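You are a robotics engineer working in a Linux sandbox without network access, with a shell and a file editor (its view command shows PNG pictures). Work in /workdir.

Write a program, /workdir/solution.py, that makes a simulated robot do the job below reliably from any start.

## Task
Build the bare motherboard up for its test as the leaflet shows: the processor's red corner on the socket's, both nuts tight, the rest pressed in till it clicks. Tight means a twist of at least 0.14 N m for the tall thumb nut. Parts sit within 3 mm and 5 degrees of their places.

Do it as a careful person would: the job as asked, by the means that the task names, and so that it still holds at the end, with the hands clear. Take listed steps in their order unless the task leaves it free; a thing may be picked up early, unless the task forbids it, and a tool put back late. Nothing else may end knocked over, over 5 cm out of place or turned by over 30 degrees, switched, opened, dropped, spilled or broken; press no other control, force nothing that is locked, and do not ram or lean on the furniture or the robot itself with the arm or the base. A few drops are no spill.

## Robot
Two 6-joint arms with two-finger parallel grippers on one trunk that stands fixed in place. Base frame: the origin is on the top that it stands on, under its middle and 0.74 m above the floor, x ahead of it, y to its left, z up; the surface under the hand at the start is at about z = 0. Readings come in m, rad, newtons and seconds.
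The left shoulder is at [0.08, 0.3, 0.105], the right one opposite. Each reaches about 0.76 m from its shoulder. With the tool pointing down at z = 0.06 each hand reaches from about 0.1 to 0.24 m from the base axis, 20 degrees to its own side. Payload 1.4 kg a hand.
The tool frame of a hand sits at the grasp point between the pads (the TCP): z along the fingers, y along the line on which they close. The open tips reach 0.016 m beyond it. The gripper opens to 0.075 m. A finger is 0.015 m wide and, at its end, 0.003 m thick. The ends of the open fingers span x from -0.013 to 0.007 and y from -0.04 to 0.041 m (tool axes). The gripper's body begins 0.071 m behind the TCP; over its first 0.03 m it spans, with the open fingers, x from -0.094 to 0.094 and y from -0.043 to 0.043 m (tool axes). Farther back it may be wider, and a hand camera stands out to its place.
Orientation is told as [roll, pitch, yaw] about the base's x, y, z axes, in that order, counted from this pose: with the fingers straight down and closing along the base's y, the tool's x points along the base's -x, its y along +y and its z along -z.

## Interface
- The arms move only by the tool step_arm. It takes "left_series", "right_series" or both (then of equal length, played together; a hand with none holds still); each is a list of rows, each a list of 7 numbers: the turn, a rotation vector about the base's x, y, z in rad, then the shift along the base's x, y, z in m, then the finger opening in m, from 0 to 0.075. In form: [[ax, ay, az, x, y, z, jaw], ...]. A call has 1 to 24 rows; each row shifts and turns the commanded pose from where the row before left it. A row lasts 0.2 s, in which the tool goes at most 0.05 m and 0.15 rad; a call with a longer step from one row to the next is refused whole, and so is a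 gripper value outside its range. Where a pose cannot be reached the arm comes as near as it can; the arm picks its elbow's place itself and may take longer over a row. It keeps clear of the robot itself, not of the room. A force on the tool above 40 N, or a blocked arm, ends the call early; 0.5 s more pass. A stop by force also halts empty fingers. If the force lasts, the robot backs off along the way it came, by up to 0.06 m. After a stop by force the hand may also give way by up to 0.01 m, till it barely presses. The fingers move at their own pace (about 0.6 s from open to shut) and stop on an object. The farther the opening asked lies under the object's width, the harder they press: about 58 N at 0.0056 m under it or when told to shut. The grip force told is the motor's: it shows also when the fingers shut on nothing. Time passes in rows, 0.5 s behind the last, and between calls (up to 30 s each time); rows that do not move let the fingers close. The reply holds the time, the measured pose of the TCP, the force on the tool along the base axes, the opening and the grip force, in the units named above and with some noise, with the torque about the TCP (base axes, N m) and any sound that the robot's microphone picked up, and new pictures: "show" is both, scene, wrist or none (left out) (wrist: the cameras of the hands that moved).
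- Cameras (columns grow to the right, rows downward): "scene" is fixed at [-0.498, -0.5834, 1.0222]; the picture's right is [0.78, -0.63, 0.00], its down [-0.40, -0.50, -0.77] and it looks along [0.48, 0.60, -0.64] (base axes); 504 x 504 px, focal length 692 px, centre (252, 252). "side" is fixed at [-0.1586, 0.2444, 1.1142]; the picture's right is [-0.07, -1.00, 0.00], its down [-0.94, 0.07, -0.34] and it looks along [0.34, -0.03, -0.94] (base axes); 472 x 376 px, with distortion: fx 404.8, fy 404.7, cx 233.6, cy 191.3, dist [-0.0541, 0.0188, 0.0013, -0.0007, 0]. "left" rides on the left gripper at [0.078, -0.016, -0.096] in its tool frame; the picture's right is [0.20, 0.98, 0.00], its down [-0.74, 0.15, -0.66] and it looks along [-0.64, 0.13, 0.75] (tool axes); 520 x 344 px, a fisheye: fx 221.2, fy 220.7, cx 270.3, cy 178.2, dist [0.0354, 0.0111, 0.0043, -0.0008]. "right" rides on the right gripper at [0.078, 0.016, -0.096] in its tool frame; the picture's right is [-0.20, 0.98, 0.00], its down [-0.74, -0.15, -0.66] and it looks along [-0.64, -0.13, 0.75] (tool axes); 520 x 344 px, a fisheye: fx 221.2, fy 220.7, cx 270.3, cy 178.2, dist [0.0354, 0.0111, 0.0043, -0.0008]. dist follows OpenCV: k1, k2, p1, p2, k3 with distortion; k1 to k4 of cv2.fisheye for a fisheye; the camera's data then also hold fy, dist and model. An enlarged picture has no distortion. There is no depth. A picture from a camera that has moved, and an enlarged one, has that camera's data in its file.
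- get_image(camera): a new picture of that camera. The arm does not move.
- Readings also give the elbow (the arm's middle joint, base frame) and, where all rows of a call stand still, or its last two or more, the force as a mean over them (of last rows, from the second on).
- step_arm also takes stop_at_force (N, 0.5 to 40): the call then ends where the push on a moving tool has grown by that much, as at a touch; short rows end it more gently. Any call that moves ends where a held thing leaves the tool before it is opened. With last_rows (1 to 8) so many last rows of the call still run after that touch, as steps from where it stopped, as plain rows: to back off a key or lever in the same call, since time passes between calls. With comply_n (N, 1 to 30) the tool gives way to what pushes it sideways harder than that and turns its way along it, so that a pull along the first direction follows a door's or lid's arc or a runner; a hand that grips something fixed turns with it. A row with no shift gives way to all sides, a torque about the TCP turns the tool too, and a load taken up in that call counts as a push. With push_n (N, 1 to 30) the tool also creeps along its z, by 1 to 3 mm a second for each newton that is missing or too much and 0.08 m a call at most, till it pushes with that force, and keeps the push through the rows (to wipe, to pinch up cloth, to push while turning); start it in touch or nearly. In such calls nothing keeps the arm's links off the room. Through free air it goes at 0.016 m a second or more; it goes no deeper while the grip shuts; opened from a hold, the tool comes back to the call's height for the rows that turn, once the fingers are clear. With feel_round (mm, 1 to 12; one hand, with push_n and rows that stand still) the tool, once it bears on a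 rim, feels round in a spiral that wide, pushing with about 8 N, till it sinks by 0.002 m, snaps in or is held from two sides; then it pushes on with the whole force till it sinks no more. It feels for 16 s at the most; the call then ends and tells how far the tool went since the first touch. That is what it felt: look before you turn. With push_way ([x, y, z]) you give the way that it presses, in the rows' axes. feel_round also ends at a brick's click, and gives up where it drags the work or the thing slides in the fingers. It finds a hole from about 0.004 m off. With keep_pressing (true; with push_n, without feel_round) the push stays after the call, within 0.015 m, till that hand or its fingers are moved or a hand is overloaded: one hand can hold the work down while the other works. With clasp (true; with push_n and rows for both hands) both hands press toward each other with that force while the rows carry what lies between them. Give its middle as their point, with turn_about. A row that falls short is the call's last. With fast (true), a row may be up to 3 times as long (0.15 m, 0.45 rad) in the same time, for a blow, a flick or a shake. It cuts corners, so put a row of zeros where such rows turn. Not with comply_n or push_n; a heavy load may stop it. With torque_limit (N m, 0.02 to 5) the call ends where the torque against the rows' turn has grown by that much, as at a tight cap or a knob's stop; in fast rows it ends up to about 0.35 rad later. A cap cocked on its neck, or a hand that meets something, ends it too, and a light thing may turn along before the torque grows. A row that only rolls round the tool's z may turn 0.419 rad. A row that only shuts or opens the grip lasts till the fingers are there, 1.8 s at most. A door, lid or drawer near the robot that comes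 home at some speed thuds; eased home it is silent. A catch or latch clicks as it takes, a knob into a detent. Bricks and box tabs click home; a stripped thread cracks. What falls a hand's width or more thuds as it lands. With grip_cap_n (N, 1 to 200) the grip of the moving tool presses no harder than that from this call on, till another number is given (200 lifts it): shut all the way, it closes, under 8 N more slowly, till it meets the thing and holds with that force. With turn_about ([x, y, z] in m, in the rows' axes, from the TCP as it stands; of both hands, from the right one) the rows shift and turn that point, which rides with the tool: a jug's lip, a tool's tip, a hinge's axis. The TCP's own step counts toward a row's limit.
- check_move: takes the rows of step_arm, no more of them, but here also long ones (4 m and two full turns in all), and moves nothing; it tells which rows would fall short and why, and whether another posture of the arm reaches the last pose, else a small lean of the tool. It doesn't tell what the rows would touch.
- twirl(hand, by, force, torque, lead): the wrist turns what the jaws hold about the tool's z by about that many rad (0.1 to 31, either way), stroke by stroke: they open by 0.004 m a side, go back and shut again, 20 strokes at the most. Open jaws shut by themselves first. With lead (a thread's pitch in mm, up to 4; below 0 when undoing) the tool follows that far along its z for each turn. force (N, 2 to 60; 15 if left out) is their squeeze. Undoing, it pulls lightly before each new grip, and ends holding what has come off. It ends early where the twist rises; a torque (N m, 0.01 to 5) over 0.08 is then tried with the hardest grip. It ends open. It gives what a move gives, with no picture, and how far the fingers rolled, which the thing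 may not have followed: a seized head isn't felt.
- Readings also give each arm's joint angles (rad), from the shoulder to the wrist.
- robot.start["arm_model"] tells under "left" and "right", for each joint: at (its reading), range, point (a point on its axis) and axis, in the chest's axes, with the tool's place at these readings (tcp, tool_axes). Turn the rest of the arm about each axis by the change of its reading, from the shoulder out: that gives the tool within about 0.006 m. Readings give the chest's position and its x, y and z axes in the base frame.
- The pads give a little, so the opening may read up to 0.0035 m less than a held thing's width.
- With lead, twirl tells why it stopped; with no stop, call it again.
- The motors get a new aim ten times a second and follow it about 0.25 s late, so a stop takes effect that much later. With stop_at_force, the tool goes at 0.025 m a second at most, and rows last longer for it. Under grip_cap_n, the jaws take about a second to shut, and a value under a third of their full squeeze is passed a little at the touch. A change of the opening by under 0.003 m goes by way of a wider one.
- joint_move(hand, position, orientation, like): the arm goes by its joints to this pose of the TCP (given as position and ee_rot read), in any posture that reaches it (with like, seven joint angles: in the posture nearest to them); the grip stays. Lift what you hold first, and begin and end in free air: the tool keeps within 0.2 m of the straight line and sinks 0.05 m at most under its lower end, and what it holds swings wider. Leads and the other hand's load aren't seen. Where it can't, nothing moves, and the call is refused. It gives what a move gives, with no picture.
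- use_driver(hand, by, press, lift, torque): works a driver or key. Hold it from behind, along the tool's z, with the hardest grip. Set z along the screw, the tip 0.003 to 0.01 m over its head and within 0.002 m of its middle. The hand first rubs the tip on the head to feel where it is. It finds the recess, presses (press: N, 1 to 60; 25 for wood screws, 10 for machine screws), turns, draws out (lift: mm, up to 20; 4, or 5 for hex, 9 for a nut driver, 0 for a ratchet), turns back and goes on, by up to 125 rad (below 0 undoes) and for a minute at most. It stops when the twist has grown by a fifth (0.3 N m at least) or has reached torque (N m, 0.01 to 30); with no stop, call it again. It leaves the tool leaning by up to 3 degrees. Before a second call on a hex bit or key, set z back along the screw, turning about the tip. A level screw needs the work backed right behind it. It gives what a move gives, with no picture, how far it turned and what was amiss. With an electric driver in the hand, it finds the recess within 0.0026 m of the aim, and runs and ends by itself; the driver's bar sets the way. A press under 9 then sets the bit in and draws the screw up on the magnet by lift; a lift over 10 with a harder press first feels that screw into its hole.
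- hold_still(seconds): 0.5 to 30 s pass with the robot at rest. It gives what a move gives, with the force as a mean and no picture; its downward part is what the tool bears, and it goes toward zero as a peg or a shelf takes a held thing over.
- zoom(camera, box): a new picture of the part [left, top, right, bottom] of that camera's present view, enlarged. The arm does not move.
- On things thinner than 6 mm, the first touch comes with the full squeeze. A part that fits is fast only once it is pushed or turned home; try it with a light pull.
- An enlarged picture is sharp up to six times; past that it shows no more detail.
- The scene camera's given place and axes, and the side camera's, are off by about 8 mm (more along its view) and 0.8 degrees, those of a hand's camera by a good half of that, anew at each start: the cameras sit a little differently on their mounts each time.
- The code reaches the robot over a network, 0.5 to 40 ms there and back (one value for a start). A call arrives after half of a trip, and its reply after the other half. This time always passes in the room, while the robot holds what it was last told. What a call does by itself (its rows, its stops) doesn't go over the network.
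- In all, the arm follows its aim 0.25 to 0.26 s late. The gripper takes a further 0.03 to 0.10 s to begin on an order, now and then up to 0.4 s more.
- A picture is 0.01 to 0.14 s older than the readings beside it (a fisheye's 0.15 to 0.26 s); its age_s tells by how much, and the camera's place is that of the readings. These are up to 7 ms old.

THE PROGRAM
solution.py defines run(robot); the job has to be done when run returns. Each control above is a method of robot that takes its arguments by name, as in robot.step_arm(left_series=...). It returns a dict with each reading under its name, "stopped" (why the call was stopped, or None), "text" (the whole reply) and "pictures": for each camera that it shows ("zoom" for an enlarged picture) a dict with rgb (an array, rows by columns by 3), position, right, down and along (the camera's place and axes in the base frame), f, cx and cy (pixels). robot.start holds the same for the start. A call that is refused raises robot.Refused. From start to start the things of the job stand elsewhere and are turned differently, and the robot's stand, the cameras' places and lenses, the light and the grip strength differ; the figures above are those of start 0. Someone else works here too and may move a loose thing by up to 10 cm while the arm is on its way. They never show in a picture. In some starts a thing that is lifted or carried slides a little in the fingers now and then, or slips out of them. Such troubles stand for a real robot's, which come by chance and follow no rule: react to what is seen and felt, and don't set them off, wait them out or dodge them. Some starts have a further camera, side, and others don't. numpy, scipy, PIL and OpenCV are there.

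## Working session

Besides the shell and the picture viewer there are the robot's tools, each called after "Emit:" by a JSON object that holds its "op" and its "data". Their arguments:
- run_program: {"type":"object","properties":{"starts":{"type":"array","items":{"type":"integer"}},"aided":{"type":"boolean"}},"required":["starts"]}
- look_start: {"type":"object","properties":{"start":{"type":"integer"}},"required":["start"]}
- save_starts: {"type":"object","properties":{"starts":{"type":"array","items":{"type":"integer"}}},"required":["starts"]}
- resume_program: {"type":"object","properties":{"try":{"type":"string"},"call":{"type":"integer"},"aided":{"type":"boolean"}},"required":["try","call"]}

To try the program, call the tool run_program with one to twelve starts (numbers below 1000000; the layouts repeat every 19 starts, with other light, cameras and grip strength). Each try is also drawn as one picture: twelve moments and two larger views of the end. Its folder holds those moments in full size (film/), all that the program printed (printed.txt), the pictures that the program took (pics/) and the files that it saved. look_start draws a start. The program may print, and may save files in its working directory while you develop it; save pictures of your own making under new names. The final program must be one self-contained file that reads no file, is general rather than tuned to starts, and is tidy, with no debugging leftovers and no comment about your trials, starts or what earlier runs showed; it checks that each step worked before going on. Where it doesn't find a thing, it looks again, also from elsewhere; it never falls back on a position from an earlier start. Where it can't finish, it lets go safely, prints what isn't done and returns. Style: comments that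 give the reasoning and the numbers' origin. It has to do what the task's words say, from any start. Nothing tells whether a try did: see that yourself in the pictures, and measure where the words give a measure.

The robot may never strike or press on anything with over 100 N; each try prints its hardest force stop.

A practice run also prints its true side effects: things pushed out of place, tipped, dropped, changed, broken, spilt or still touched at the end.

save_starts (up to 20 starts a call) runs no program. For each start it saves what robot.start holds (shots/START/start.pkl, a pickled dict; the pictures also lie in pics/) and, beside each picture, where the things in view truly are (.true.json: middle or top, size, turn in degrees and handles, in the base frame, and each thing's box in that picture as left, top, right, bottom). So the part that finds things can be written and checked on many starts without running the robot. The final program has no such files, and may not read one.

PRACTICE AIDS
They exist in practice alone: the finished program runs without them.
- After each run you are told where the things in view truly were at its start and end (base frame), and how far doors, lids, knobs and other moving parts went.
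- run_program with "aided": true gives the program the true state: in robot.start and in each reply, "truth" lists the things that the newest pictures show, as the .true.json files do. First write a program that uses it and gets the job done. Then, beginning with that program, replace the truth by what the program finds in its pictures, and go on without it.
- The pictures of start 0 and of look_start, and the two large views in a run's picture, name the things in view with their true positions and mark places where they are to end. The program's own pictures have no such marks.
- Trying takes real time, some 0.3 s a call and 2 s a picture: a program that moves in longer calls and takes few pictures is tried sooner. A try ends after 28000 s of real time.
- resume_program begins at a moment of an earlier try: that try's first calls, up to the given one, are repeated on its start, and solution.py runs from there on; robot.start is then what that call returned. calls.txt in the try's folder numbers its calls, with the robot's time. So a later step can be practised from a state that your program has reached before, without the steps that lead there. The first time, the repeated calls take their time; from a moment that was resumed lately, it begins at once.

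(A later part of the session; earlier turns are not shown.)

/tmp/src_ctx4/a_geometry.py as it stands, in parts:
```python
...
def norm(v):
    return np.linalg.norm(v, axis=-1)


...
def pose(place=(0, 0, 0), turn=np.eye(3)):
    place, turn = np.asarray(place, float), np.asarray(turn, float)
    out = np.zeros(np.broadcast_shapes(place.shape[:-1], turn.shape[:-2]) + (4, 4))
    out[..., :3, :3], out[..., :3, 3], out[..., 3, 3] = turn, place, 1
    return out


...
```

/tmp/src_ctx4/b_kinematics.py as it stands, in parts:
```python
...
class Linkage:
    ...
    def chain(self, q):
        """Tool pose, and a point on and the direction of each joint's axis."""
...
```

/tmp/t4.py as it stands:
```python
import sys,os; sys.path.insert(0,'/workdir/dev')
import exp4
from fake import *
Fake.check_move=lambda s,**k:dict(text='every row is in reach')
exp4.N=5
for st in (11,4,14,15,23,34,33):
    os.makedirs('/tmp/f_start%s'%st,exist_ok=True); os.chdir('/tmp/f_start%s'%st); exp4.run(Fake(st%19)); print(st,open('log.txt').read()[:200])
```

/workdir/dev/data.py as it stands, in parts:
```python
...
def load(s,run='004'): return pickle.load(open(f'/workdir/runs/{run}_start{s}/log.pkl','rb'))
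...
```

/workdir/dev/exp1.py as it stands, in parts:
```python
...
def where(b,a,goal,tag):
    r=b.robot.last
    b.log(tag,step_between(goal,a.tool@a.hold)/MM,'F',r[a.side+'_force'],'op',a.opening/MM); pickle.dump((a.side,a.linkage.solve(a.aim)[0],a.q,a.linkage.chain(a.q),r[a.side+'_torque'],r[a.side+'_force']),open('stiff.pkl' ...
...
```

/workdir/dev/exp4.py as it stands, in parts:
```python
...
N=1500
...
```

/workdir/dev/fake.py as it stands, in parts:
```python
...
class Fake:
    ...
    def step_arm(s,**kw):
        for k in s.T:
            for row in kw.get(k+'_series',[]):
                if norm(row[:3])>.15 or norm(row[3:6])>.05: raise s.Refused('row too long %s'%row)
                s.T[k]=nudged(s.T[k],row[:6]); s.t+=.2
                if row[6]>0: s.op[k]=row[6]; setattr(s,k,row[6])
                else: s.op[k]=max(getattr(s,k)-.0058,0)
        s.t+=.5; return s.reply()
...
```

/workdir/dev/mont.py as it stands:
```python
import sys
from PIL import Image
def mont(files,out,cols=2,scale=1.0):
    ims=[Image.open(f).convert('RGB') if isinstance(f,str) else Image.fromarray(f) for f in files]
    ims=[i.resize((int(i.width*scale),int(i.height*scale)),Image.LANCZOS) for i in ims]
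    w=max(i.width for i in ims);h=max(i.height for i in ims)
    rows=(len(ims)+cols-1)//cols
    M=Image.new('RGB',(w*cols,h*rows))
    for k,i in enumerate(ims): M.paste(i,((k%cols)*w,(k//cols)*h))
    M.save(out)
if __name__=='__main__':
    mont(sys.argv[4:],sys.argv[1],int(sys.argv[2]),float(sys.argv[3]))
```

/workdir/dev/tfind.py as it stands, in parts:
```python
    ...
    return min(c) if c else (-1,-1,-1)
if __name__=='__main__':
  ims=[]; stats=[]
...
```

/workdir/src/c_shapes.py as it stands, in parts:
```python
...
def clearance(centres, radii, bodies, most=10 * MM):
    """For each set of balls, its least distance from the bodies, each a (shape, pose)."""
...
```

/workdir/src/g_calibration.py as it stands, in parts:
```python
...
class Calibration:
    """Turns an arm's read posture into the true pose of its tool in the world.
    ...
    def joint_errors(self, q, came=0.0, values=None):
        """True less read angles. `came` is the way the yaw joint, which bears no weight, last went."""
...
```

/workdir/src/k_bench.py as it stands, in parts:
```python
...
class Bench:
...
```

```bash
cd /workdir; export OMP_NUM_THREADS=1; sed -i "s/if norm(row\[:3\])>.15 or norm(row\[3:6\])>.05:/if max(norm(row[:3])\/.15,norm(row[3:6])\/.05)>(3 if kw.get('fast') else 1):/" dev/fake.py; python3 /tmp/t4.py
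```

```text
11 
4 #3 t2 c1 19 [ 352.4164 -305.      310.8687] [0, 0, 0] []
#6 t5 c1 27 [ 352.7013 -305.      390.8555] [0, 0, 0] []
#9 t7 c1 35 [ 352.9806 -305.      470.9133] [0, 0, 0] []
#12 t10 c1 shake [ 352.9806 -
14 #4 t4 c1 z [ 400.1325 -295.3     249.4906] [0, 0, 0] []
#7 t8 c1 y [ 400.1325 -295.3     249.4906] [0, 0, 0] []
#10 t11 c1 x [ 400.1325 -295.3     249.4906] [0, 0, 0] []
#13 t14 c1 roll [ 400.1325 -29
15 #4 t6 c1 tw+ [ 329.5097 -344.5314  165.3   ] [0, 0, 0] []
#8 t15 c1 tw- [ 405.4691 -344.3895  165.3   ] [0, 0, 0] []
#12 t22 c1 up [ 397.345  -296.6     250.2593] [0, 0, 0] []
#18 t26 c1 shut [ 397.34
23 #4 t5 c1 y- [ 423.2839 -305.      261.0708] [0, 0, 0] []
#7 t8 c1 back [ 293.2839 -305.      261.0708] [0, 0, 0] []
#12 t15 c1 y+ [ 461.9 -305.   141.1] [0, 0, 0] []

34 #4 t5 c1 x+ [ 397.4    -318.0485  294.9716] [0, 0, 0] []
#9 t13 c1 x- [ 397.4    -317.7706  225.4581] [0, 0, 0] []
#14 t20 c1 dip [ 397.345  -296.6     250.2593] [0, 0, 0] []

33 #1 t1 c1 21 [-1.0919  0.8668  0.9519 -0.3271  0.     -0.    ] True 0.7
#6 t11 c1 at [ 400.1325 -295.3     239.4906] [0, 0, 0] []
#10 t14 c1 pull0 [ 400.1325 -295.3     264.4906] [0, 0, 0] []
#13 t16 c
```

Emit:
{"op": "run_program", "data": {"starts": [4,14,15,23,33,34,11,13], "aided": true}}

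```text
start 4: the program crashed; ended at 3 s after 4 calls; force stops 1, the hardest at 40 N; side effects: staff tee was pushed out of place; staff tee is still touched; picture: runs/014_start4/film.png
truly, at the start (base frame, m): test processor middle [0.215, -0.003, 0.027], turned -90.0 degrees; socket frame middle [0.283, -0.093, 0.023], turned -90.0 degrees; heat sink cooler middle [0.147, -0.133, 0.016], turned -88.0 degrees; tall thumb nut middle [0.357, -0.192, 0.019], turned -128.0 degrees; tall thumb nut middle [0.149, 0.076, 0.019], turned -130.0 degrees; clip-on fan middle [0.144, -0.014, 0.014], turned 144.0 degrees; silver memory stick middle [0.469, -0.07, 0.031], turned -90.0 degrees; silver memory stick middle [0.427, -0.07, 0.031], turned -90.0 degrees; graphics card middle [0.214, 0.377, 0.018], turned 0.0 degrees; network card middle [0.331, 0.562, 0.004], turned -65.0 degrees; square heat sink middle [0.166, 0.5, 0.017], turned -140.0 degrees; long heat sink middle [0.249, 0.55, 0.011], turned -165.0 degrees; boot stick middle [0.445, 0.347, 0.035], turned -90.0 degrees; buzzer middle [0.186, 0.241, 0.024], turned 85.0 degrees; start button plug middle [0.252, 0.48, 0.025], turned -122.0 degrees; blue staff t-shirt middle [0.344, -0.326, 0.041], its own corners (two of the hem, then the upper outer ends) [[0.232, -0.323, 0.002], [0.338, -0.296, 0.002], [0.253, -0.448, 0.013], [0.257, -0.255, 0.001]], the middle of its top edge [0.439, -0.349, 0.004], 13% lying open
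truly, at the end (base frame, m): test processor middle [0.215, -0.003, 0.027], turned -90.0 degrees; socket frame middle [0.283, -0.093, 0.023], turned -90.0 degrees; heat sink cooler middle [0.147, -0.133, 0.016], turned -88.0 degrees; tall thumb nut middle [0.357, -0.192, 0.019], turned -128.0 degrees; tall thumb nut middle [0.149, 0.076, 0.019], turned -130.0 degrees; clip-on fan middle [0.144, -0.014, 0.014], turned 144.0 degrees; silver memory stick middle [0.469, -0.07, 0.031], turned -90.0 degrees; silver memory stick middle [0.427, -0.07, 0.031], turned -90.0 degrees; graphics card middle [0.214, 0.377, 0.018], turned 0.0 degrees; network card middle [0.331, 0.562, 0.004], turned -65.0 degrees; square heat sink middle [0.166, 0.5, 0.017], turned -140.0 degrees; long heat sink middle [0.249, 0.55, 0.011], turned -165.0 degrees; boot stick middle [0.445, 0.347, 0.035], turned -90.0 degrees; buzzer middle [0.186, 0.241, 0.024], turned 85.0 degrees; start button plug middle [0.252, 0.48, 0.025], turned -122.0 degrees; blue staff t-shirt middle [0.345, -0.339, 0.065], its own corners (two of the hem, then the upper outer ends) [[0.234, -0.323, 0.002], [0.339, -0.296, 0.002], [0.252, -0.447, 0.013], [0.257, -0.255, 0.001]], the middle of its top edge [0.44, -0.351, 0.004], 12% lying open
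Traceback (most recent call last):
  File "/workdir/dev/exp4.py", line 34, in run
    R.slide(at([0,-.75,0],[-.04,0,.27]),.04); pic('27')
    ~~~~~~~^^^^^^^^^^^^^^^^^^^^^^^^^^^^^^^^^
  File "/workdir/src/j_arm.py", line 116, in slide
    self.play([*nudged(self.aim, np.outer(np.arange(count) + 1, step / count))] + [aim] * rest)
    ~~~~~~~~~^^^^^^^^^^^^^^^^^^^^^^^^^^^^^^^^^^^^^^^^^^^^^^^^^^^^^^^^^^^^^^^^^^^^^^^^^^^^^^^^^^
  File "/workdir/src/j_arm.py", line 83, in play
    raise Trouble(reply['stopped'])
j_arm.Trouble: stopped in row 2 (right hand): the force on the tool passed its limit at 40 N (the readings are from after the stop); the commanded pose is now the measured one

start 14: the program ran to its end; ended at 14 s after 13 calls; force stops 0; side effects: staff tee was pushed out of place; staff tee is still touched; picture: runs/014_start14/film.png
truly, at the start (base frame, m): test processor middle [0.215, -0.003, 0.027], turned -90.0 degrees; socket frame middle [0.283, -0.093, 0.023], turned -90.0 degrees; heat sink cooler middle [0.36, -0.093, 0.028], turned -90.0 degrees; tall thumb nut middle [0.116, -0.028, 0.019], turned 18.0 degrees; tall thumb nut middle [0.177, 0.066, 0.031], turned 10.0 degrees; clip-on fan middle [0.182, -0.129, 0.02], turned -132.0 degrees; silver memory stick middle [0.469, -0.07, 0.031], turned -90.0 degrees; silver memory stick middle [0.427, -0.07, 0.031], turned -90.0 degrees; graphics card middle [0.434, 0.53, 0.014], turned -90.0 degrees; network card middle [0.155, 0.477, 0.013], turned -162.0 degrees; square heat sink middle [0.312, 0.488, 0.021], turned 16.0 degrees; long heat sink middle [0.321, 0.556, 0.011], turned -88.0 degrees; boot stick middle [0.445, 0.347, 0.035], turned -90.0 degrees; buzzer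 middle [0.381, 0.442, 0.024], turned -23.0 degrees; start button plug middle [0.314, 0.389, 0.025], turned 81.0 degrees; blue staff t-shirt middle [0.342, -0.323, 0.041], its own corners (two of the hem, then the upper outer ends) [[0.232, -0.323, 0.002], [0.338, -0.296, 0.002], [0.253, -0.448, 0.013], [0.257, -0.256, 0.001]], the middle of its top edge [0.439, -0.348, 0.004], 13% lying open
truly, at the end (base frame, m): test processor middle [0.215, -0.003, 0.027], turned -90.0 degrees; socket frame middle [0.283, -0.093, 0.023], turned -90.0 degrees; heat sink cooler middle [0.36, -0.093, 0.028], turned -90.0 degrees; tall thumb nut middle [0.116, -0.028, 0.019], turned 18.0 degrees; tall thumb nut middle [0.177, 0.066, 0.031], turned 10.0 degrees; clip-on fan middle [0.182, -0.129, 0.02], turned -132.0 degrees; silver memory stick middle [0.469, -0.07, 0.031], turned -90.0 degrees; silver memory stick middle [0.427, -0.07, 0.031], turned -90.0 degrees; graphics card middle [0.434, 0.53, 0.014], turned -90.0 degrees; network card middle [0.155, 0.477, 0.013], turned -162.0 degrees; square heat sink middle [0.312, 0.488, 0.021], turned 16.0 degrees; long heat sink middle [0.321, 0.556, 0.011], turned -88.0 degrees; boot stick middle [0.445, 0.347, 0.035], turned -90.0 degrees; buzzer middle [0.381, 0.442, 0.024], turned -23.0 degrees; start button plug middle [0.314, 0.389, 0.025], turned 81.0 degrees; blue staff t-shirt middle [0.358, -0.329, 0.063], its own corners (two of the hem, then the upper outer ends) [[0.255, -0.315, 0.002], [0.344, -0.294, 0.002], [0.257, -0.445, 0.012], [0.258, -0.252, 0.001]], the middle of its top edge [0.445, -0.356, 0.003], 12% lying open

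start 15: the program ran to its end; ended at 28 s after 18 calls; force stops 0; side effects: staff tee is still touched; picture: runs/014_start15/film.png
truly, at the start (base frame, m): test processor middle [0.215, -0.003, 0.027], turned -90.0 degrees; socket frame middle [0.283, -0.093, 0.023], turned -90.0 degrees; heat sink cooler middle [0.125, -0.108, 0.016], turned -62.0 degrees; tall thumb nut middle [0.389, -0.064, 0.031], turned 168.0 degrees; tall thumb nut middle [0.318, 0.023, 0.031], turned -166.0 degrees; clip-on fan middle [0.123, 0.012, 0.008], turned 37.0 degrees; silver memory stick middle [0.469, -0.07, 0.031], turned -90.0 degrees; silver memory stick middle [0.427, -0.07, 0.031], turned -90.0 degrees; graphics card middle [0.168, 0.393, 0.017], turned -12.0 degrees; network card middle [0.454, 0.25, 0.02], turned 142.0 degrees; square heat sink middle [0.46, 0.427, 0.021], turned 155.0 degrees; long heat sink middle [0.166, 0.244, 0.02], turned -166.0 degrees; boot stick middle [0.445, 0.347, 0.035], turned -90.0 degrees; buzzer middle [0.349, 0.534, 0.012], turned -40.0 degrees; start button plug middle [0.154, 0.504, 0.013], turned 166.0 degrees; blue staff t-shirt middle [0.34, -0.324, 0.041], its own corners (two of the hem, then the upper outer ends) [[0.232, -0.323, 0.002], [0.338, -0.296, 0.002], [0.252, -0.448, 0.013], [0.257, -0.256, 0.001]], the middle of its top edge [0.438, -0.348, 0.004], 13% lying open
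truly, at the end (base frame, m): test processor middle [0.215, -0.003, 0.027], turned -90.0 degrees; socket frame middle [0.283, -0.093, 0.023], turned -90.0 degrees; heat sink cooler middle [0.125, -0.108, 0.016], turned -62.0 degrees; tall thumb nut middle [0.389, -0.064, 0.031], turned 168.0 degrees; tall thumb nut middle [0.318, 0.023, 0.031], turned -166.0 degrees; clip-on fan middle [0.123, 0.012, 0.008], turned 37.0 degrees; silver memory stick middle [0.469, -0.07, 0.031], turned -90.0 degrees; silver memory stick middle [0.427, -0.07, 0.031], turned -90.0 degrees; graphics card middle [0.168, 0.393, 0.017], turned -12.0 degrees; network card middle [0.454, 0.25, 0.02], turned 142.0 degrees; square heat sink middle [0.46, 0.427, 0.021], turned 155.0 degrees; long heat sink middle [0.166, 0.244, 0.02], turned -166.0 degrees; boot stick middle [0.445, 0.347, 0.035], turned -90.0 degrees; buzzer middle [0.349, 0.534, 0.012], turned -40.0 degrees; start button plug middle [0.154, 0.504, 0.013], turned 166.0 degrees; test stand motherboard middle [0.33, 0.175, 0.034], turned -90.0 degrees

start 23: the program ran to its end; ended at 15 s after 12 calls; force stops 0; side effects: staff tee was pushed out of place; staff tee is still touched; picture: runs/014_start23/film.png
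truly, at the start (base frame, m): test processor middle [0.215, -0.003, 0.027], turned -90.0 degrees; socket frame middle [0.283, -0.093, 0.023], turned -90.0 degrees; heat sink cooler middle [0.147, -0.133, 0.016], turned -88.0 degrees; tall thumb nut middle [0.357, -0.192, 0.019], turned -128.0 degrees; tall thumb nut middle [0.149, 0.076, 0.019], turned -130.0 degrees; clip-on fan middle [0.144, -0.014, 0.014], turned 144.0 degrees; silver memory stick middle [0.469, -0.07, 0.031], turned -90.0 degrees; silver memory stick middle [0.427, -0.07, 0.031], turned -90.0 degrees; graphics card middle [0.214, 0.377, 0.018], turned 0.0 degrees; network card middle [0.331, 0.562, 0.004], turned -65.0 degrees; square heat sink middle [0.166, 0.5, 0.017], turned -140.0 degrees; long heat sink middle [0.249, 0.55, 0.011], turned -165.0 degrees; boot stick middle [0.445, 0.347, 0.035], turned -90.0 degrees; buzzer middle [0.186, 0.241, 0.024], turned 85.0 degrees; start button plug middle [0.252, 0.48, 0.025], turned -122.0 degrees; blue staff t-shirt middle [0.343, -0.325, 0.041], its own corners (two of the hem, then the upper outer ends) [[0.232, -0.323, 0.002], [0.337, -0.297, 0.002], [0.252, -0.448, 0.013], [0.257, -0.255, 0.001]], the middle of its top edge [0.438, -0.349, 0.004], 13% lying open
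truly, at the end (base frame, m): test processor middle [0.215, -0.003, 0.027], turned -90.0 degrees; socket frame middle [0.283, -0.093, 0.023], turned -90.0 degrees; heat sink cooler middle [0.147, -0.133, 0.016], turned -88.0 degrees; tall thumb nut middle [0.357, -0.192, 0.019], turned -128.0 degrees; tall thumb nut middle [0.149, 0.076, 0.019], turned -130.0 degrees; clip-on fan middle [0.144, -0.014, 0.014], turned 144.0 degrees; silver memory stick middle [0.469, -0.07, 0.031], turned -90.0 degrees; silver memory stick middle [0.427, -0.07, 0.031], turned -90.0 degrees; graphics card middle [0.214, 0.377, 0.018], turned 0.0 degrees; network card middle [0.331, 0.562, 0.004], turned -65.0 degrees; square heat sink middle [0.166, 0.5, 0.017], turned -140.0 degrees; long heat sink middle [0.249, 0.55, 0.011], turned -165.0 degrees; boot stick middle [0.445, 0.347, 0.035], turned -90.0 degrees; buzzer middle [0.186, 0.241, 0.024], turned 85.0 degrees; start button plug middle [0.252, 0.48, 0.025], turned -122.0 degrees; blue staff t-shirt middle [0.398, -0.332, 0.045], its own corners (two of the hem, then the upper outer ends) [[0.283, -0.312, 0.005], [0.362, -0.293, 0.002], [0.276, -0.436, 0.019], [0.277, -0.246, 0.001]], the middle of its top edge [0.457, -0.37, 0.003], 15% lying open

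start 33: the program crashed; ended at 29 s after 23 calls; force stops 0; side effects: staff tee was pushed out of place; staff tee is still touched; picture: runs/014_start33/film.png
truly, at the start (base frame, m): test processor middle [0.215, -0.003, 0.027], turned -90.0 degrees; socket frame middle [0.283, -0.093, 0.023], turned -90.0 degrees; heat sink cooler middle [0.36, -0.093, 0.028], turned -90.0 degrees; tall thumb nut middle [0.116, -0.028, 0.019], turned 18.0 degrees; tall thumb nut middle [0.177, 0.066, 0.031], turned 10.0 degrees; clip-on fan middle [0.182, -0.129, 0.02], turned -132.0 degrees; silver memory stick middle [0.469, -0.07, 0.031], turned -90.0 degrees; silver memory stick middle [0.427, -0.07, 0.031], turned -90.0 degrees; graphics card middle [0.434, 0.53, 0.014], turned -90.0 degrees; network card middle [0.155, 0.477, 0.013], turned -162.0 degrees; square heat sink middle [0.312, 0.488, 0.021], turned 16.0 degrees; long heat sink middle [0.321, 0.556, 0.011], turned -88.0 degrees; boot stick middle [0.445, 0.347, 0.035], turned -90.0 degrees; buzzer middle [0.381, 0.442, 0.024], turned -23.0 degrees; start button plug middle [0.314, 0.389, 0.025], turned 81.0 degrees; blue staff t-shirt middle [0.342, -0.323, 0.041], its own corners (two of the hem, then the upper outer ends) [[0.232, -0.323, 0.002], [0.338, -0.297, 0.002], [0.253, -0.448, 0.013], [0.257, -0.256, 0.001]], the middle of its top edge [0.439, -0.348, 0.004], 13% lying open
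truly, at the end (base frame, m): test processor middle [0.215, -0.003, 0.027], turned -90.0 degrees; socket frame middle [0.283, -0.093, 0.023], turned -90.0 degrees; heat sink cooler middle [0.36, -0.093, 0.028], turned -90.0 degrees; tall thumb nut middle [0.116, -0.028, 0.019], turned 18.0 degrees; tall thumb nut middle [0.177, 0.066, 0.031], turned 10.0 degrees; clip-on fan middle [0.182, -0.129, 0.02], turned -132.0 degrees; silver memory stick middle [0.469, -0.07, 0.031], turned -90.0 degrees; silver memory stick middle [0.427, -0.07, 0.031], turned -90.0 degrees; graphics card middle [0.434, 0.53, 0.014], turned -90.0 degrees; network card middle [0.155, 0.477, 0.013], turned -162.0 degrees; square heat sink middle [0.312, 0.488, 0.021], turned 16.0 degrees; long heat sink middle [0.321, 0.556, 0.011], turned -88.0 degrees; boot stick middle [0.445, 0.347, 0.035], turned -90.0 degrees; buzzer middle [0.381, 0.442, 0.024], turned -23.0 degrees; start button plug middle [0.314, 0.389, 0.025], turned 81.0 degrees; blue staff t-shirt middle [0.382, -0.353, 0.093], its own corners (two of the hem, then the upper outer ends) [[0.313, -0.349, 0.005], [0.346, -0.305, 0.002], [0.28, -0.451, 0.023], [0.264, -0.282, 0.001]], the middle of its top edge [0.452, -0.354, 0.003], 11% lying open
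Traceback (most recent call last):
  File "/workdir/dev/exp4.py", line 62, in run
    L.slide(shifted(L.aim,-.08*Z),.03); L.set_jaw(o); L.slide(backed(shifted(L.aim,.05*Z),.15),.03); pic('end')
    ~~~~~~~^^^^^^^^^^^^^^^^^^^^^^^^^^^
  File "/workdir/src/j_arm.py", line 116, in slide
    self.play([*nudged(self.aim, np.outer(np.arange(count) + 1, step / count))] + [aim] * rest)
    ~~~~~~~~~^^^^^^^^^^^^^^^^^^^^^^^^^^^^^^^^^^^^^^^^^^^^^^^^^^^^^^^^^^^^^^^^^^^^^^^^^^^^^^^^^^
  File "/workdir/src/j_arm.py", line 83, in play
    raise Trouble(reply['stopped'])
j_arm.Trouble: stopped in row 3 (left hand): the arm was blocked; the commanded pose is now the measured one

start 34: the program crashed; ended at 13 s after 10 calls; force stops 1, the hardest at 45 N; side effects: staff tee was pushed out of place; staff tee is still touched; picture: runs/014_start34/film.png
truly, at the start (base frame, m): test processor middle [0.215, -0.003, 0.027], turned -90.0 degrees; socket frame middle [0.283, -0.093, 0.023], turned -90.0 degrees; heat sink cooler middle [0.125, -0.108, 0.016], turned -62.0 degrees; tall thumb nut middle [0.389, -0.064, 0.031], turned 168.0 degrees; tall thumb nut middle [0.318, 0.023, 0.031], turned -166.0 degrees; clip-on fan middle [0.123, 0.012, 0.008], turned 37.0 degrees; silver memory stick middle [0.469, -0.07, 0.031], turned -90.0 degrees; silver memory stick middle [0.427, -0.07, 0.031], turned -90.0 degrees; graphics card middle [0.168, 0.393, 0.017], turned -12.0 degrees; network card middle [0.454, 0.25, 0.02], turned 142.0 degrees; square heat sink middle [0.46, 0.427, 0.021], turned 155.0 degrees; long heat sink middle [0.166, 0.244, 0.02], turned -166.0 degrees; boot stick middle [0.445, 0.347, 0.035], turned -90.0 degrees; buzzer middle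 [0.349, 0.534, 0.012], turned -40.0 degrees; start button plug middle [0.154, 0.504, 0.013], turned 166.0 degrees; blue staff t-shirt middle [0.346, -0.323, 0.041], its own corners (two of the hem, then the upper outer ends) [[0.232, -0.323, 0.002], [0.339, -0.296, 0.002], [0.254, -0.448, 0.013], [0.257, -0.255, 0.001]], the middle of its top edge [0.44, -0.349, 0.003], 13% lying open
truly, at the end (base frame, m): test processor middle [0.215, -0.003, 0.027], turned -90.0 degrees; socket frame middle [0.283, -0.093, 0.023], turned -90.0 degrees; heat sink cooler middle [0.125, -0.108, 0.016], turned -62.0 degrees; tall thumb nut middle [0.389, -0.064, 0.031], turned 168.0 degrees; tall thumb nut middle [0.318, 0.023, 0.031], turned -166.0 degrees; clip-on fan middle [0.123, 0.012, 0.008], turned 37.0 degrees; silver memory stick middle [0.468, -0.07, 0.031], turned -90.0 degrees; silver memory stick middle [0.427, -0.07, 0.031], turned -90.0 degrees; graphics card middle [0.168, 0.393, 0.017], turned -12.0 degrees; network card middle [0.454, 0.25, 0.02], turned 142.0 degrees; square heat sink middle [0.46, 0.427, 0.021], turned 155.0 degrees; long heat sink middle [0.166, 0.244, 0.02], turned -166.0 degrees; boot stick middle [0.445, 0.347, 0.035], turned -90.0 degrees; buzzer middle [0.349, 0.534, 0.012], turned -40.0 degrees; start button plug middle [0.154, 0.504, 0.013], turned 166.0 degrees; blue staff t-shirt middle [0.347, -0.353, 0.031], its own corners (two of the hem, then the upper outer ends) [[0.23, -0.322, 0.002], [0.344, -0.324, 0.002], [0.228, -0.454, 0.012], [0.268, -0.248, 0.001]], the middle of its top edge [0.427, -0.411, 0.003], 14% lying open
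Traceback (most recent call last):
  File "/workdir/dev/exp4.py", line 52, in run
    R.slide(at([-1.1,0,0],[0,0,.03]),.04); R.slide(at([-1.1,0,0],[0,0,.14]),.04); pic('x-'); R.slide(at([0,0,0],[0,0,.04]),.04)
                                                                                             ~~~~~~~^^^^^^^^^^^^^^^^^^^^^^^^^^^
  File "/workdir/src/j_arm.py", line 116, in slide
    self.play([*nudged(self.aim, np.outer(np.arange(count) + 1, step / count))] + [aim] * rest)
    ~~~~~~~~~^^^^^^^^^^^^^^^^^^^^^^^^^^^^^^^^^^^^^^^^^^^^^^^^^^^^^^^^^^^^^^^^^^^^^^^^^^^^^^^^^^
  File "/workdir/src/j_arm.py", line 83, in play
    raise Trouble(reply['stopped'])
j_arm.Trouble: stopped in row 12 (right hand): the force on the tool passed its limit at 45 N (the readings are from after the stop); the commanded pose is now the measured one

start 11: the program ran to its end; ended at 29 s after 1503 calls; force stops 0; side effects: none; picture: runs/014_start11/film.png
truly, at the start (base frame, m): test processor middle [0.215, -0.203, 0.027], turned -90.0 degrees; socket frame middle [0.283, -0.293, 0.023], turned -90.0 degrees; heat sink cooler middle [0.36, -0.293, 0.028], turned -90.0 degrees; tall thumb nut middle [0.487, -0.039, 0.031], turned 47.0 degrees; tall thumb nut middle [0.393, -0.171, 0.031], turned -40.0 degrees; clip-on fan middle [0.157, -0.153, 0.015], turned 121.0 degrees; silver memory stick middle [0.469, -0.27, 0.031], turned -90.0 degrees; silver memory stick middle [0.427, -0.27, 0.031], turned -90.0 degrees; graphics card middle [0.342, 0.353, 0.012], turned -103.0 degrees; network card middle [0.203, 0.352, 0.005], turned -169.0 degrees; square heat sink middle [0.523, 0.226, 0.009], turned 38.0 degrees; long heat sink middle [0.161, 0.228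, 0.011], turned -77.0 degrees; boot stick middle [0.445, 0.147, 0.035], turned -90.0 degrees; buzzer middle [0.349, -0.167, 0.024], turned -2.0 degrees; start button plug middle [0.433, 0.347, 0.013], turned 144.0 degrees; blue staff t-shirt middle [0.327, -0.515, 0.044], its own corners (two of the hem, then the upper outer ends) [[0.233, -0.523, 0.003], [0.337, -0.497, 0.002], [0.246, -0.644, 0.012], [0.258, -0.456, 0.001]], the middle of its top edge [0.437, -0.547, 0.005], 12% lying open
truly, at the end (base frame, m): test processor middle [0.215, -0.203, 0.027], turned -90.0 degrees; socket frame middle [0.283, -0.293, 0.023], turned -90.0 degrees; heat sink cooler middle [0.36, -0.293, 0.028], turned -90.0 degrees; tall thumb nut middle [0.487, -0.039, 0.031], turned 47.0 degrees; tall thumb nut middle [0.393, -0.171, 0.031], turned -40.0 degrees; clip-on fan middle [0.157, -0.153, 0.015], turned 121.0 degrees; silver memory stick middle [0.469, -0.27, 0.031], turned -90.0 degrees; silver memory stick middle [0.427, -0.27, 0.031], turned -90.0 degrees; graphics card middle [0.342, 0.353, 0.012], turned -103.0 degrees; network card middle [0.203, 0.352, 0.005], turned -169.0 degrees; square heat sink middle [0.523, 0.226, 0.009], turned 38.0 degrees; long heat sink middle [0.161, 0.228, 0.011], turned -77.0 degrees; boot stick middle [0.445, 0.147, 0.035], turned -90.0 degrees; buzzer middle [0.349, -0.167, 0.024], turned -2.0 degrees; start button plug middle [0.433, 0.347, 0.013], turned 144.0 degrees; blue staff t-shirt middle [0.327, -0.515, 0.044], its own corners (two of the hem, then the upper outer ends) [[0.233, -0.523, 0.003], [0.337, -0.497, 0.002], [0.246, -0.644, 0.012], [0.258, -0.456, 0.001]], the middle of its top edge [0.437, -0.547, 0.005], 12%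 lying open

start 13: the program ran to its end; ended at 29 s after 1503 calls; force stops 0; side effects: none; picture: runs/014_start13/film.png
truly, at the start (base frame, m): test processor middle [0.215, -0.203, 0.027], turned -90.0 degrees; socket frame middle [0.283, -0.293, 0.023], turned -90.0 degrees; heat sink cooler middle [0.36, -0.293, 0.028], turned -90.0 degrees; tall thumb nut middle [0.156, -0.047, 0.019], turned 88.0 degrees; tall thumb nut middle [0.506, -0.319, 0.019], turned 174.0 degrees; clip-on fan middle [0.146, -0.342, 0.008], turned -172.0 degrees; silver memory stick middle [0.469, -0.27, 0.031], turned -90.0 degrees; silver memory stick middle [0.427, -0.27, 0.031], turned -90.0 degrees; graphics card middle [0.459, 0.341, 0.018], turned 90.0 degrees; network card middle [0.355, 0.233, 0.018], turned 37.0 degrees; square heat sink middle [0.161, 0.268, 0.015], turned 177.0 degrees; long heat sink middle [0.143, 0.097, 0.011], turned -20.0 degrees; boot stick middle [0.445, 0.147, 0.035], turned -90.0 degrees; buzzer middle [0.207, 0.309, 0.024], turned -127.0 degrees; start button plug middle [0.269, 0.136, 0.025], turned -153.0 degrees; blue staff t-shirt middle [0.327, -0.515, 0.044], its own corners (two of the hem, then the upper outer ends) [[0.233, -0.523, 0.003], [0.337, -0.497, 0.002], [0.246, -0.644, 0.012], [0.258, -0.456, 0.001]], the middle of its top edge [0.437, -0.547, 0.005], 12% lying open
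truly, at the end (base frame, m): test processor middle [0.215, -0.203, 0.027], turned -90.0 degrees; socket frame middle [0.283, -0.293, 0.023], turned -90.0 degrees; heat sink cooler middle [0.36, -0.293, 0.028], turned -90.0 degrees; tall thumb nut middle [0.156, -0.047, 0.019], turned 88.0 degrees; tall thumb nut middle [0.506, -0.319, 0.019], turned 174.0 degrees; clip-on fan middle [0.146, -0.342, 0.008], turned -172.0 degrees; silver memory stick middle [0.469, -0.27, 0.031], turned -90.0 degrees; silver memory stick middle [0.427, -0.27, 0.031], turned -90.0 degrees; graphics card middle [0.459, 0.341, 0.018], turned 90.0 degrees; network card middle [0.355, 0.233, 0.018], turned 37.0 degrees; square heat sink middle [0.161, 0.268, 0.015], turned 177.0 degrees; long heat sink middle [0.143, 0.097, 0.011], turned -20.0 degrees; boot stick middle [0.445, 0.147, 0.035], turned -90.0 degrees; buzzer middle [0.207, 0.309, 0.024], turned -127.0 degrees; start button plug middle [0.269, 0.136, 0.025], turned -153.0 degrees; blue staff t-shirt middle [0.327, -0.515, 0.044], its own corners (two of the hem, then the upper outer ends) [[0.233, -0.523, 0.003], [0.337, -0.497, 0.002], [0.246, -0.644, 0.012], [0.258, -0.456, 0.001]], the middle of its top edge [0.437, -0.547, 0.005], 12% lying open
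```

```bash
cd /workdir; for s in 4 14 15 23 33 34; do echo == $s; cut -c1-170 runs/014_start$s/log.txt | sed 's/array//'; done; python3 dev/mont.py /tmp/m.png 1 0.8 $(for s in 4 14 15 23 33 34; do echo runs/014_start$s/strip.png; done)
```

```text
== 4
#1 t1 c1   > step_arm {} right hand out of reach, approached as far as the arm can: row 4 (row 4: joint 4 at its end (1 is at the shoulder); short by 0.041 m and 0.087 ra
#3 t2 c1 19 [ 364.5 -310.2  229.9] [-0.5, -2.5, 0.0] [([ 345., -338.,   64.])]
#4 t3 c1   > step_arm {} right hand out of reach, approached as far as the arm can: row 2 (row 2: joint 4 at its end (1 is at the shoulder); short by 0.029 m and 0.07 rad
== 14
#4 t4 c1 z [ 399.9 -295.5  246.7] [0.6, 0.4, 0.4] [([ 358., -331.,   65.])]
#7 t8 c1 y [ 401.  -294.8  246.6] [1.2, 0.1, 0.5] [([ 360., -327.,   64.])]
#10 t11 c1 x [ 399.1 -294.7  245.1] [-0.6, 0.7, -1.6] [([ 358., -328.,   62.])]
#13 t14 c1 roll [ 399.  -294.8  247.5] [1.3, -0.4, 0.5] [([ 358., -329.,   63.])]
== 15
#1 t1 c1   > step_arm {} right hand out of reach, approached as far as the arm can: row 2 (row 2: joint 4 at its end (1 is at the shoulder); short by 0.02 m and 0.0 rad)
#4 t6 c1 tw+ [ 328.2 -344.6  144.1] [1.4, 1.1, 0.0] [([ 338., -325.,   42.])]
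#8 t15 c1 tw- [ 404.1 -343.7  143.2] [0.7, -0.1, 0.2] [([ 337., -324.,   42.])]
#12 t22 c1 up [ 394.3 -295.   227.3] [1.7, 0.0, 0.1] []
#18 t28 c1 shut [ 394.3 -295.2  228.5] [-0.2, 0.3, -0.4] []
== 23
#4 t6 c1 y- [ 425.1 -296.8  251. ] [-1.8, 0.4, -0.9] []
#7 t8 c1 back [ 298.2 -296.5  258.3] [0.3, -0.6, 0.9] []
#8 t11 c1   > step_arm {} right hand out of reach, approached as far as the arm can: row 13 (row 13: joint 4 at its end (1 is at the shoulder); short by 0.005 m and 0.052
#9 t12 c1   > step_arm {} right hand out of reach, approached as far as the arm can: row 1 (row 1: joint 4 at its end (1 is at the shoulder); short by 0.009 m and 0.07 ra
#12 t15 c1 y+ [ 519.7 -296.9  161.6] [-1.1, 0.1, -0.1] [([ 398., -332.,   45.])]
== 33
#1 t1 c1 21 [-1.1  0.9  1.  -0.4  0.  -0. ] True 0.73
#6 t11 c1 at [ 408.9 -311.2  238.2] [1.2, -2.3, -1.6] [([ 359., -340.,   65.])]
#10 t19 c1 pull0 [ 398.3 -298.   256.1] [0.7, -1.4, -3.5] [([ 365., -345.,   73.])]
#13 t21 c1 pull1 [ 396.2 -297.8  279. ] [0.5, -1.8, -5.0] [([ 371., -350.,   83.])]
#16 t23 c1 pull2 [ 400.8 -297.9  297.8] [-0.6, -0.9, -7.1] [([ 377., -353.,   92.])]
#17 t24 c1   > step_arm {} right hand out of reach, approached as far as the arm can: row 1 (row 1: joint 4 at its end (1 is at the shoulder); short by 0.01 m and 0.017 r
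#19 t25 c1 pull3 [ 400.9 -297.9  297.9] [-1.8, -0.8, -7.1] [([ 377., -353.,   93.])]
#20 t26 c1   > step_arm {} right hand out of reach, approached as far as the arm can: row 2 (row 2: joint 4 at its end (1 is at the shoulder); short by 0.01 m and 0.017 r
#22 t27 c1 pull4 [ 400.5 -297.7  303.1] [1.0, -1.2, -4.7] [([ 380., -353.,   95.])]
#23 t29 c1   > step_arm {} stopped in row 3 (left hand): the arm was blocked; the commanded pose is now the measured one
== 34
#1 t2 c1   > step_arm {} right hand out of reach, approached as far as the arm can: row 5 (row 5: joint 4 at its end (1 is at the shoulder); short by 0.005 m and 0.052 ra
#2 t2 c1   > step_arm {} right hand out of reach, approached as far as the arm can: row 1 (row 1: joint 4 at its end (1 is at the shoulder); short by 0.035 m and 0.0 rad)
#4 t3 c1 x+ [ 398.1 -302.1  140.7] [0.5, -0.7, 0.2] [([ 346., -324.,   42.])]
#6 t8 c1   > step_arm {} right hand out of reach, approached as far as the arm can: row 6 (row 6: joint 4 at its end (1 is at the shoulder); short by 0.003 m and 0.087 ra
#7 t9 c1   > step_arm {} right hand out of reach, approached as far as the arm can: row 1 (row 1: joint 4 at its end (1 is at the shoulder); short by 0.025 m and 0.0 rad)
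#8 t10 c1   > hold_still {'seconds': 0.5} the right forearm leant on something, up to 5 N
#9 t10 c1 x- [ 414.9 -293.7   51.5] [3.2, 3.1, 15.2] [([ 350., -336.,   34.])]
#10 t13 c1   > step_arm {} the right forearm leant on something, up to 5 N | stopped in row 12 (right hand): the force on the tool passed its limit at 45 N (the readings 
```

View /tmp/m.png

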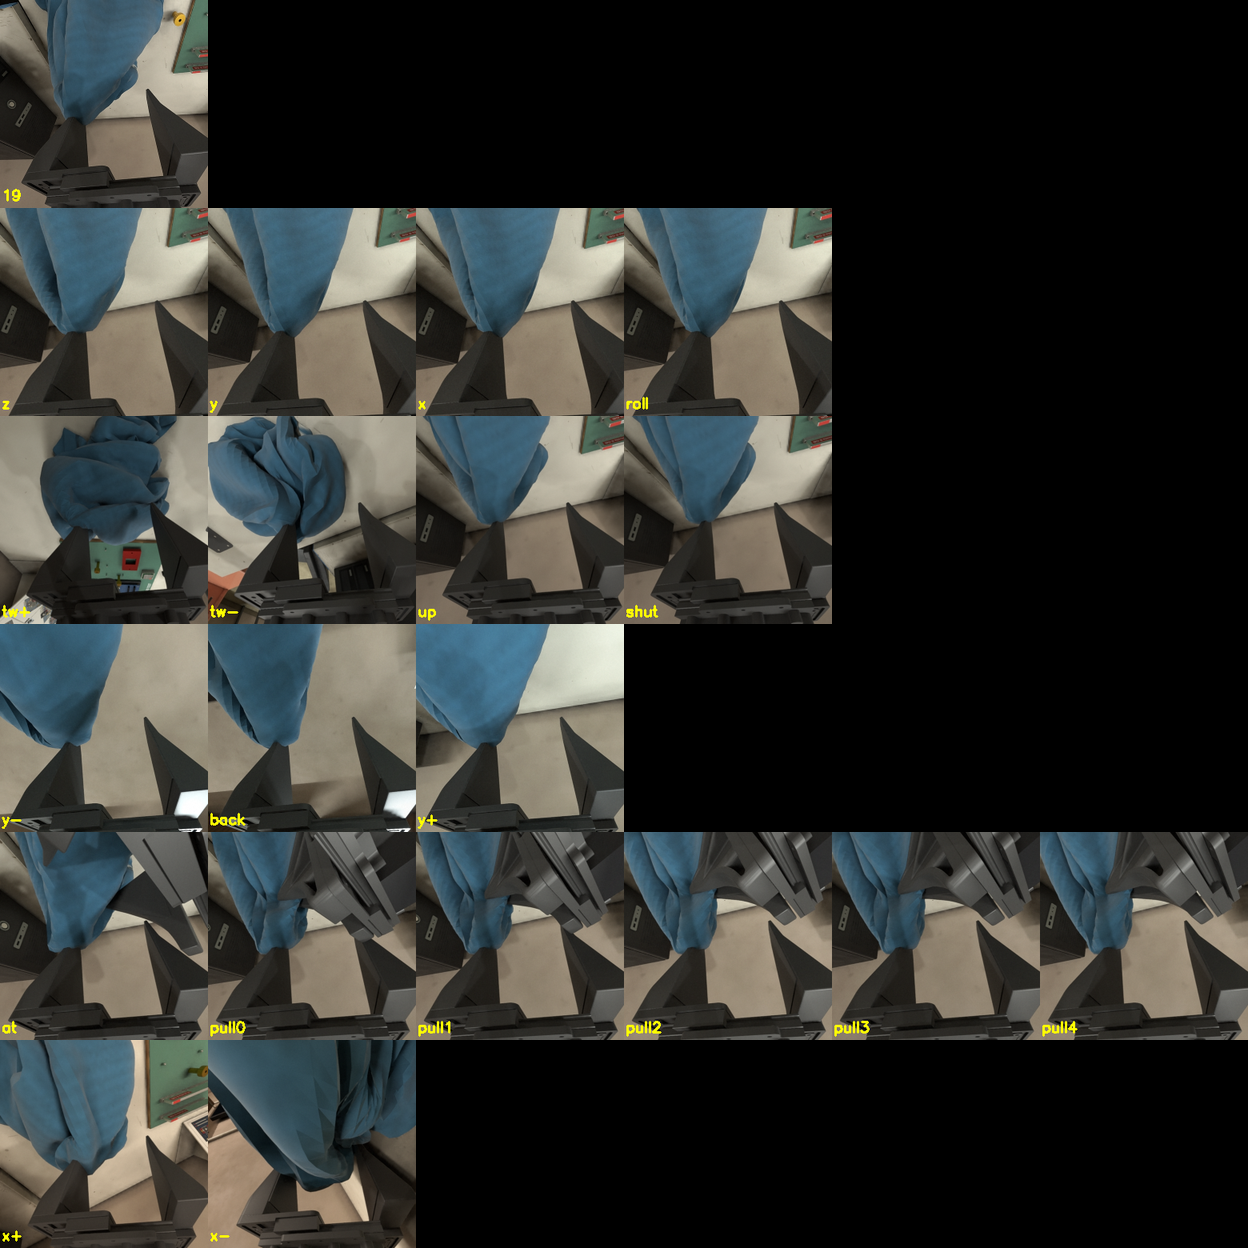

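```bash
cd /workdir; export OMP_NUM_THREADS=1
cat > dev/mapchk.py <<'E'
import sys; sys.path.insert(0,'/workdir/dev')
from fake import *
from m_handle import *
import collections
b=Bench(Fake(11)); D=[]
for st in (11,13):
    side,out=pickle.load(open('/workdir/runs/014_start%d/map.pkl'%st,'rb')); a=b.arms[side=='right']; a.calibration.values=np.zeros(36)
    for q,jaw,t in out:
        why='ok' if 'every row' in t else re.sub(r'[\d.]+','N',re.search(r'\(row \d+: ([^;]*)',t)[1]); D.append((a,q,jaw,why,t))
if __name__=='__main__':
    print(collections.Counter(d[3] for d in D)); print([d[4] for d in D if 'body' in d[3]][:2])
    rows=[]
    for a,q,jaw,why,t in D:
        if why!='ok' and 'body' not in why and 'itself' not in why: continue
        rows.append((why!='ok',a.clearance(q,jaw,[],.06),a.clearance(q,jaw,[(FOOT,pose(a.linkage.foot))],.06),a.clearance(q,jaw,[(MAST,np.eye(4))],.06)))
    R=np.array(rows); R[:,1:]*=1e3; bins=[-99,-30,-20,-10,-5,0,5,10,15,20,30,40,59,99]; print(bins)
    for n,m,k in (('self',(R[:,1]<=R[:,2])&(R[:,1]<=R[:,3]),1),('foot',(R[:,2]<R[:,1])&(R[:,2]<R[:,3]),2),('mast',R[:,3]<R[:,2],3)):
        print(n,' '.join('%d/%d'%x for x in zip(np.histogram(R[m&(R[:,0]>0),k],bins)[0],np.histogram(R[m,k],bins)[0])))
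E
python3 dev/mapchk.py
```

```text
Counter({"the arm would meet the robot's body": 1827, 'ok': 1173})
["left hand would fall short: row 4 (row 4: the arm would meet the robot's body; short by 0.033 m and 0.157 rad; no clear posture reaches the last pose from here)", "left hand would fall short: row 4 (row 4: the arm would meet the robot's body; short by 0.039 m and 0.768 rad; no clear posture reaches the last pose from here)"]
[-99, -30, -20, -10, -5, 0, 5, 10, 15, 20, 30, 40, 59, 99]
self 0/0 1/1 11/12 3/3 6/11 8/18 6/24 0/12 0/23 2/43 0/20 1/16 0/26
foot 447/448 200/207 254/267 110/134 97/110 78/114 58/99 54/102 30/91 20/150 10/111 2/126 0/4
mast 287/326 62/89 37/82 20/60 4/31 10/44 4/32 1/31 1/29 2/38 1/32 0/33 0/1
```

```bash
cd /workdir; export OMP_NUM_THREADS=1; cat > /tmp/g.py <<'E'
import sys; sys.path.insert(0,'/workdir/dev')
from mapchk import *
from scipy.optimize import minimize
off={'left':np.array([0,1,6,41,-15,5])*1e-3,'right':np.array([0,-1,6,41,24,-33])*1e-3}
y=np.array([d[3]!='ok' for d in D]); jaw=np.array([d[2] for d in D]); L=b.arms[0].linkage
last=np.array([d[3]=='ok' or 'short: row 4 ' in d[4] for d in D]); print(last.mean())
def seg(p,a,c):
    d=(c-a)[:,None]; t=np.clip(dot(p-a[:,None],d)/dot(d,d),0,1); return norm(p-a[:,None]-t[...,None]*d)
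def cyl(p,c,r,top):
    u=norm(p[...,:2]-c[:,None,:2])-r; v=p[...,2]-top; return np.hypot(np.maximum(u,0),np.maximum(v,0))+np.minimum(np.maximum(u,v),0)
P0=dict(cx=88,cz=-105,cr=25,tz=10,tr=8,px=-75,py=35,pz=-70,pr=18,qx=-8,fx=-40,fz=-25,fr=12,mz=-140,mr=32,sl=65,sr=40,wr=40,br=42,bt=100,jl=20,jr=45,ur=35,m1r=52,m1t=110,m2r=35,m2x=-10,m2s=0)
for use in (0,1):
    G=[]
    for a,q,*_ in D:
        c=a.calibration; c.values=Calibration.EXPECTED*use; c.values[12:18]=off[a.side]*use; G.append(a.linkage.chain(q+c.joint_errors(q)))
    T,pts,ax=map(np.array,zip(*G)); pts=pts*1e3; T[:,:3,3]*=1e3; j=jaw*500; sy=np.array([1 if d[0].side=='right' else -1 for d in D])
    def gaps(x):
        p=dict(zip(P0,x)); globals().update(p); B=[((cx,16*sy,cz),cr),((-44,0,mz),mr)]
        for s in (1,-1): B+=[((0,s*j,tz),tr),((px,s*py,pz),pr),((qx,s*py,pz),pr),((fx,s*(j+5),fz),fr)]
        C=np.stack([np.einsum('nij,nj->ni',T[:,:3,:3],np.stack(np.broadcast_arrays(*c,j)[:3],-1))+T[:,:3,3] for c,_ in B]+[pts[:,4]-sl*ax[:,4],pts[:,4]],1); R=np.array([r for _,r in B]+[sr,wr])
        o=0*pts[:,0]
        return np.stack([cyl(C,pts[:,0],br,bt),seg(C,pts[:,1]-jl*ax[:,1],pts[:,1]+jl*ax[:,1])-jr,seg(C,pts[:,1],pts[:,2])-ur,cyl(C,o,m1r,m1t),seg(C,o+[m2x,0,100],o+[m2x+m2s,0,400])-m2r],-1)-R[:,None]
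    x0=np.array(list(P0.values()),float); x=x0
    for w in (8,4,2):
        def f(x):
            g=gaps(x).reshape(len(y),-1); m=g.min(1); g=m-w/2*np.log(np.exp(-(g-m[:,None])*2/w).sum(1)); return -np.log(.01+1/(1+np.exp(np.clip(np.where(y,g,-g)/w,-30,30)))).sum()+(((x-x0)/20)**2).sum()/2
        x=minimize(f,x,method='L-BFGS-B',options=dict(maxiter=25,eps=1e-4)).x
    g=gaps(x).reshape(len(y),-1); m=g.min(1); print(use,'errors',((m<0)!=y).sum(),{k:round(v) for k,v in zip(P0,x)}); bins=[-99,-20,-10,-5,0,5,10,20,199]
    print(' '.join('%d/%d'%x for x in zip(np.histogram(m[y],bins)[0],np.histogram(m,bins)[0]))); print(np.bincount(g.argmin(1)[abs(m)<10],minlength=60).reshape(-1,5).T)
E
time python3 /tmp/g.py
```

```text
0.856
0 errors 206 {'cx': 81, 'cz': -88, 'cr': 19, 'tz': 24, 'tr': 5, 'px': -66, 'py': 41, 'pz': -51, 'pr': 28, 'qx': -7, 'fx': -39, 'fz': -27, 'fr': 9, 'mz': -140, 'mr': 34, 'sl': 59, 'sr': 42, 'wr': 66, 'br': 64, 'bt': 103, 'jl': 0, 'jr': 43, 'ur': 27, 'm1r': 29, 'm1t': 97, 'm2r': 24, 'm2x': -18, 'm2s': -92}
1167/1168 307/315 136/153 94/151 54/148 24/146 24/263 21/656
[[17  0 16 14 41  0 21 18 44  0  0  1]
 [61  0  0 23 49  0  0 14 48  0  0  5]
 [53  0  0  0  0  0  0  0  0  0  0  0]
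 [ 8  0  5 12 12  0 13 14 14  0  2  0]
 [30  0  0 13  6  0  0 11  8  0 14 11]]
1 errors 208 {'cx': 71, 'cz': -107, 'cr': 21, 'tz': 50, 'tr': -5, 'px': -71, 'py': 39, 'pz': -58, 'pr': 26, 'qx': -8, 'fx': -39, 'fz': -21, 'fr': 13, 'mz': -140, 'mr': 34, 'sl': 62, 'sr': 40, 'wr': 43, 'br': 58, 'bt': 98, 'jl': 22, 'jr': 25, 'ur': 41, 'm1r': 38, 'm1t': 78, 'm2r': 26, 'm2x': -9, 'm2s': -100}
1182/1184 296/307 121/140 110/168 47/148 28/140 20/266 23/647
[[  2   0  22   9  21   0  18   7  20   0   0   0]
 [  2   0   0   0   1   0   0   0   1   0   0   0]
 [134   0   0  23  70   7   0  18  74   5   0   0]
 [  2   0  11   8   8   1   8  12   5   3   0   0]
 [ 37   0   0  17   6   0   1  19   5   2  16   1]]
real	0m51.018s
user	0m46.966s
sys	0m3.994s
```

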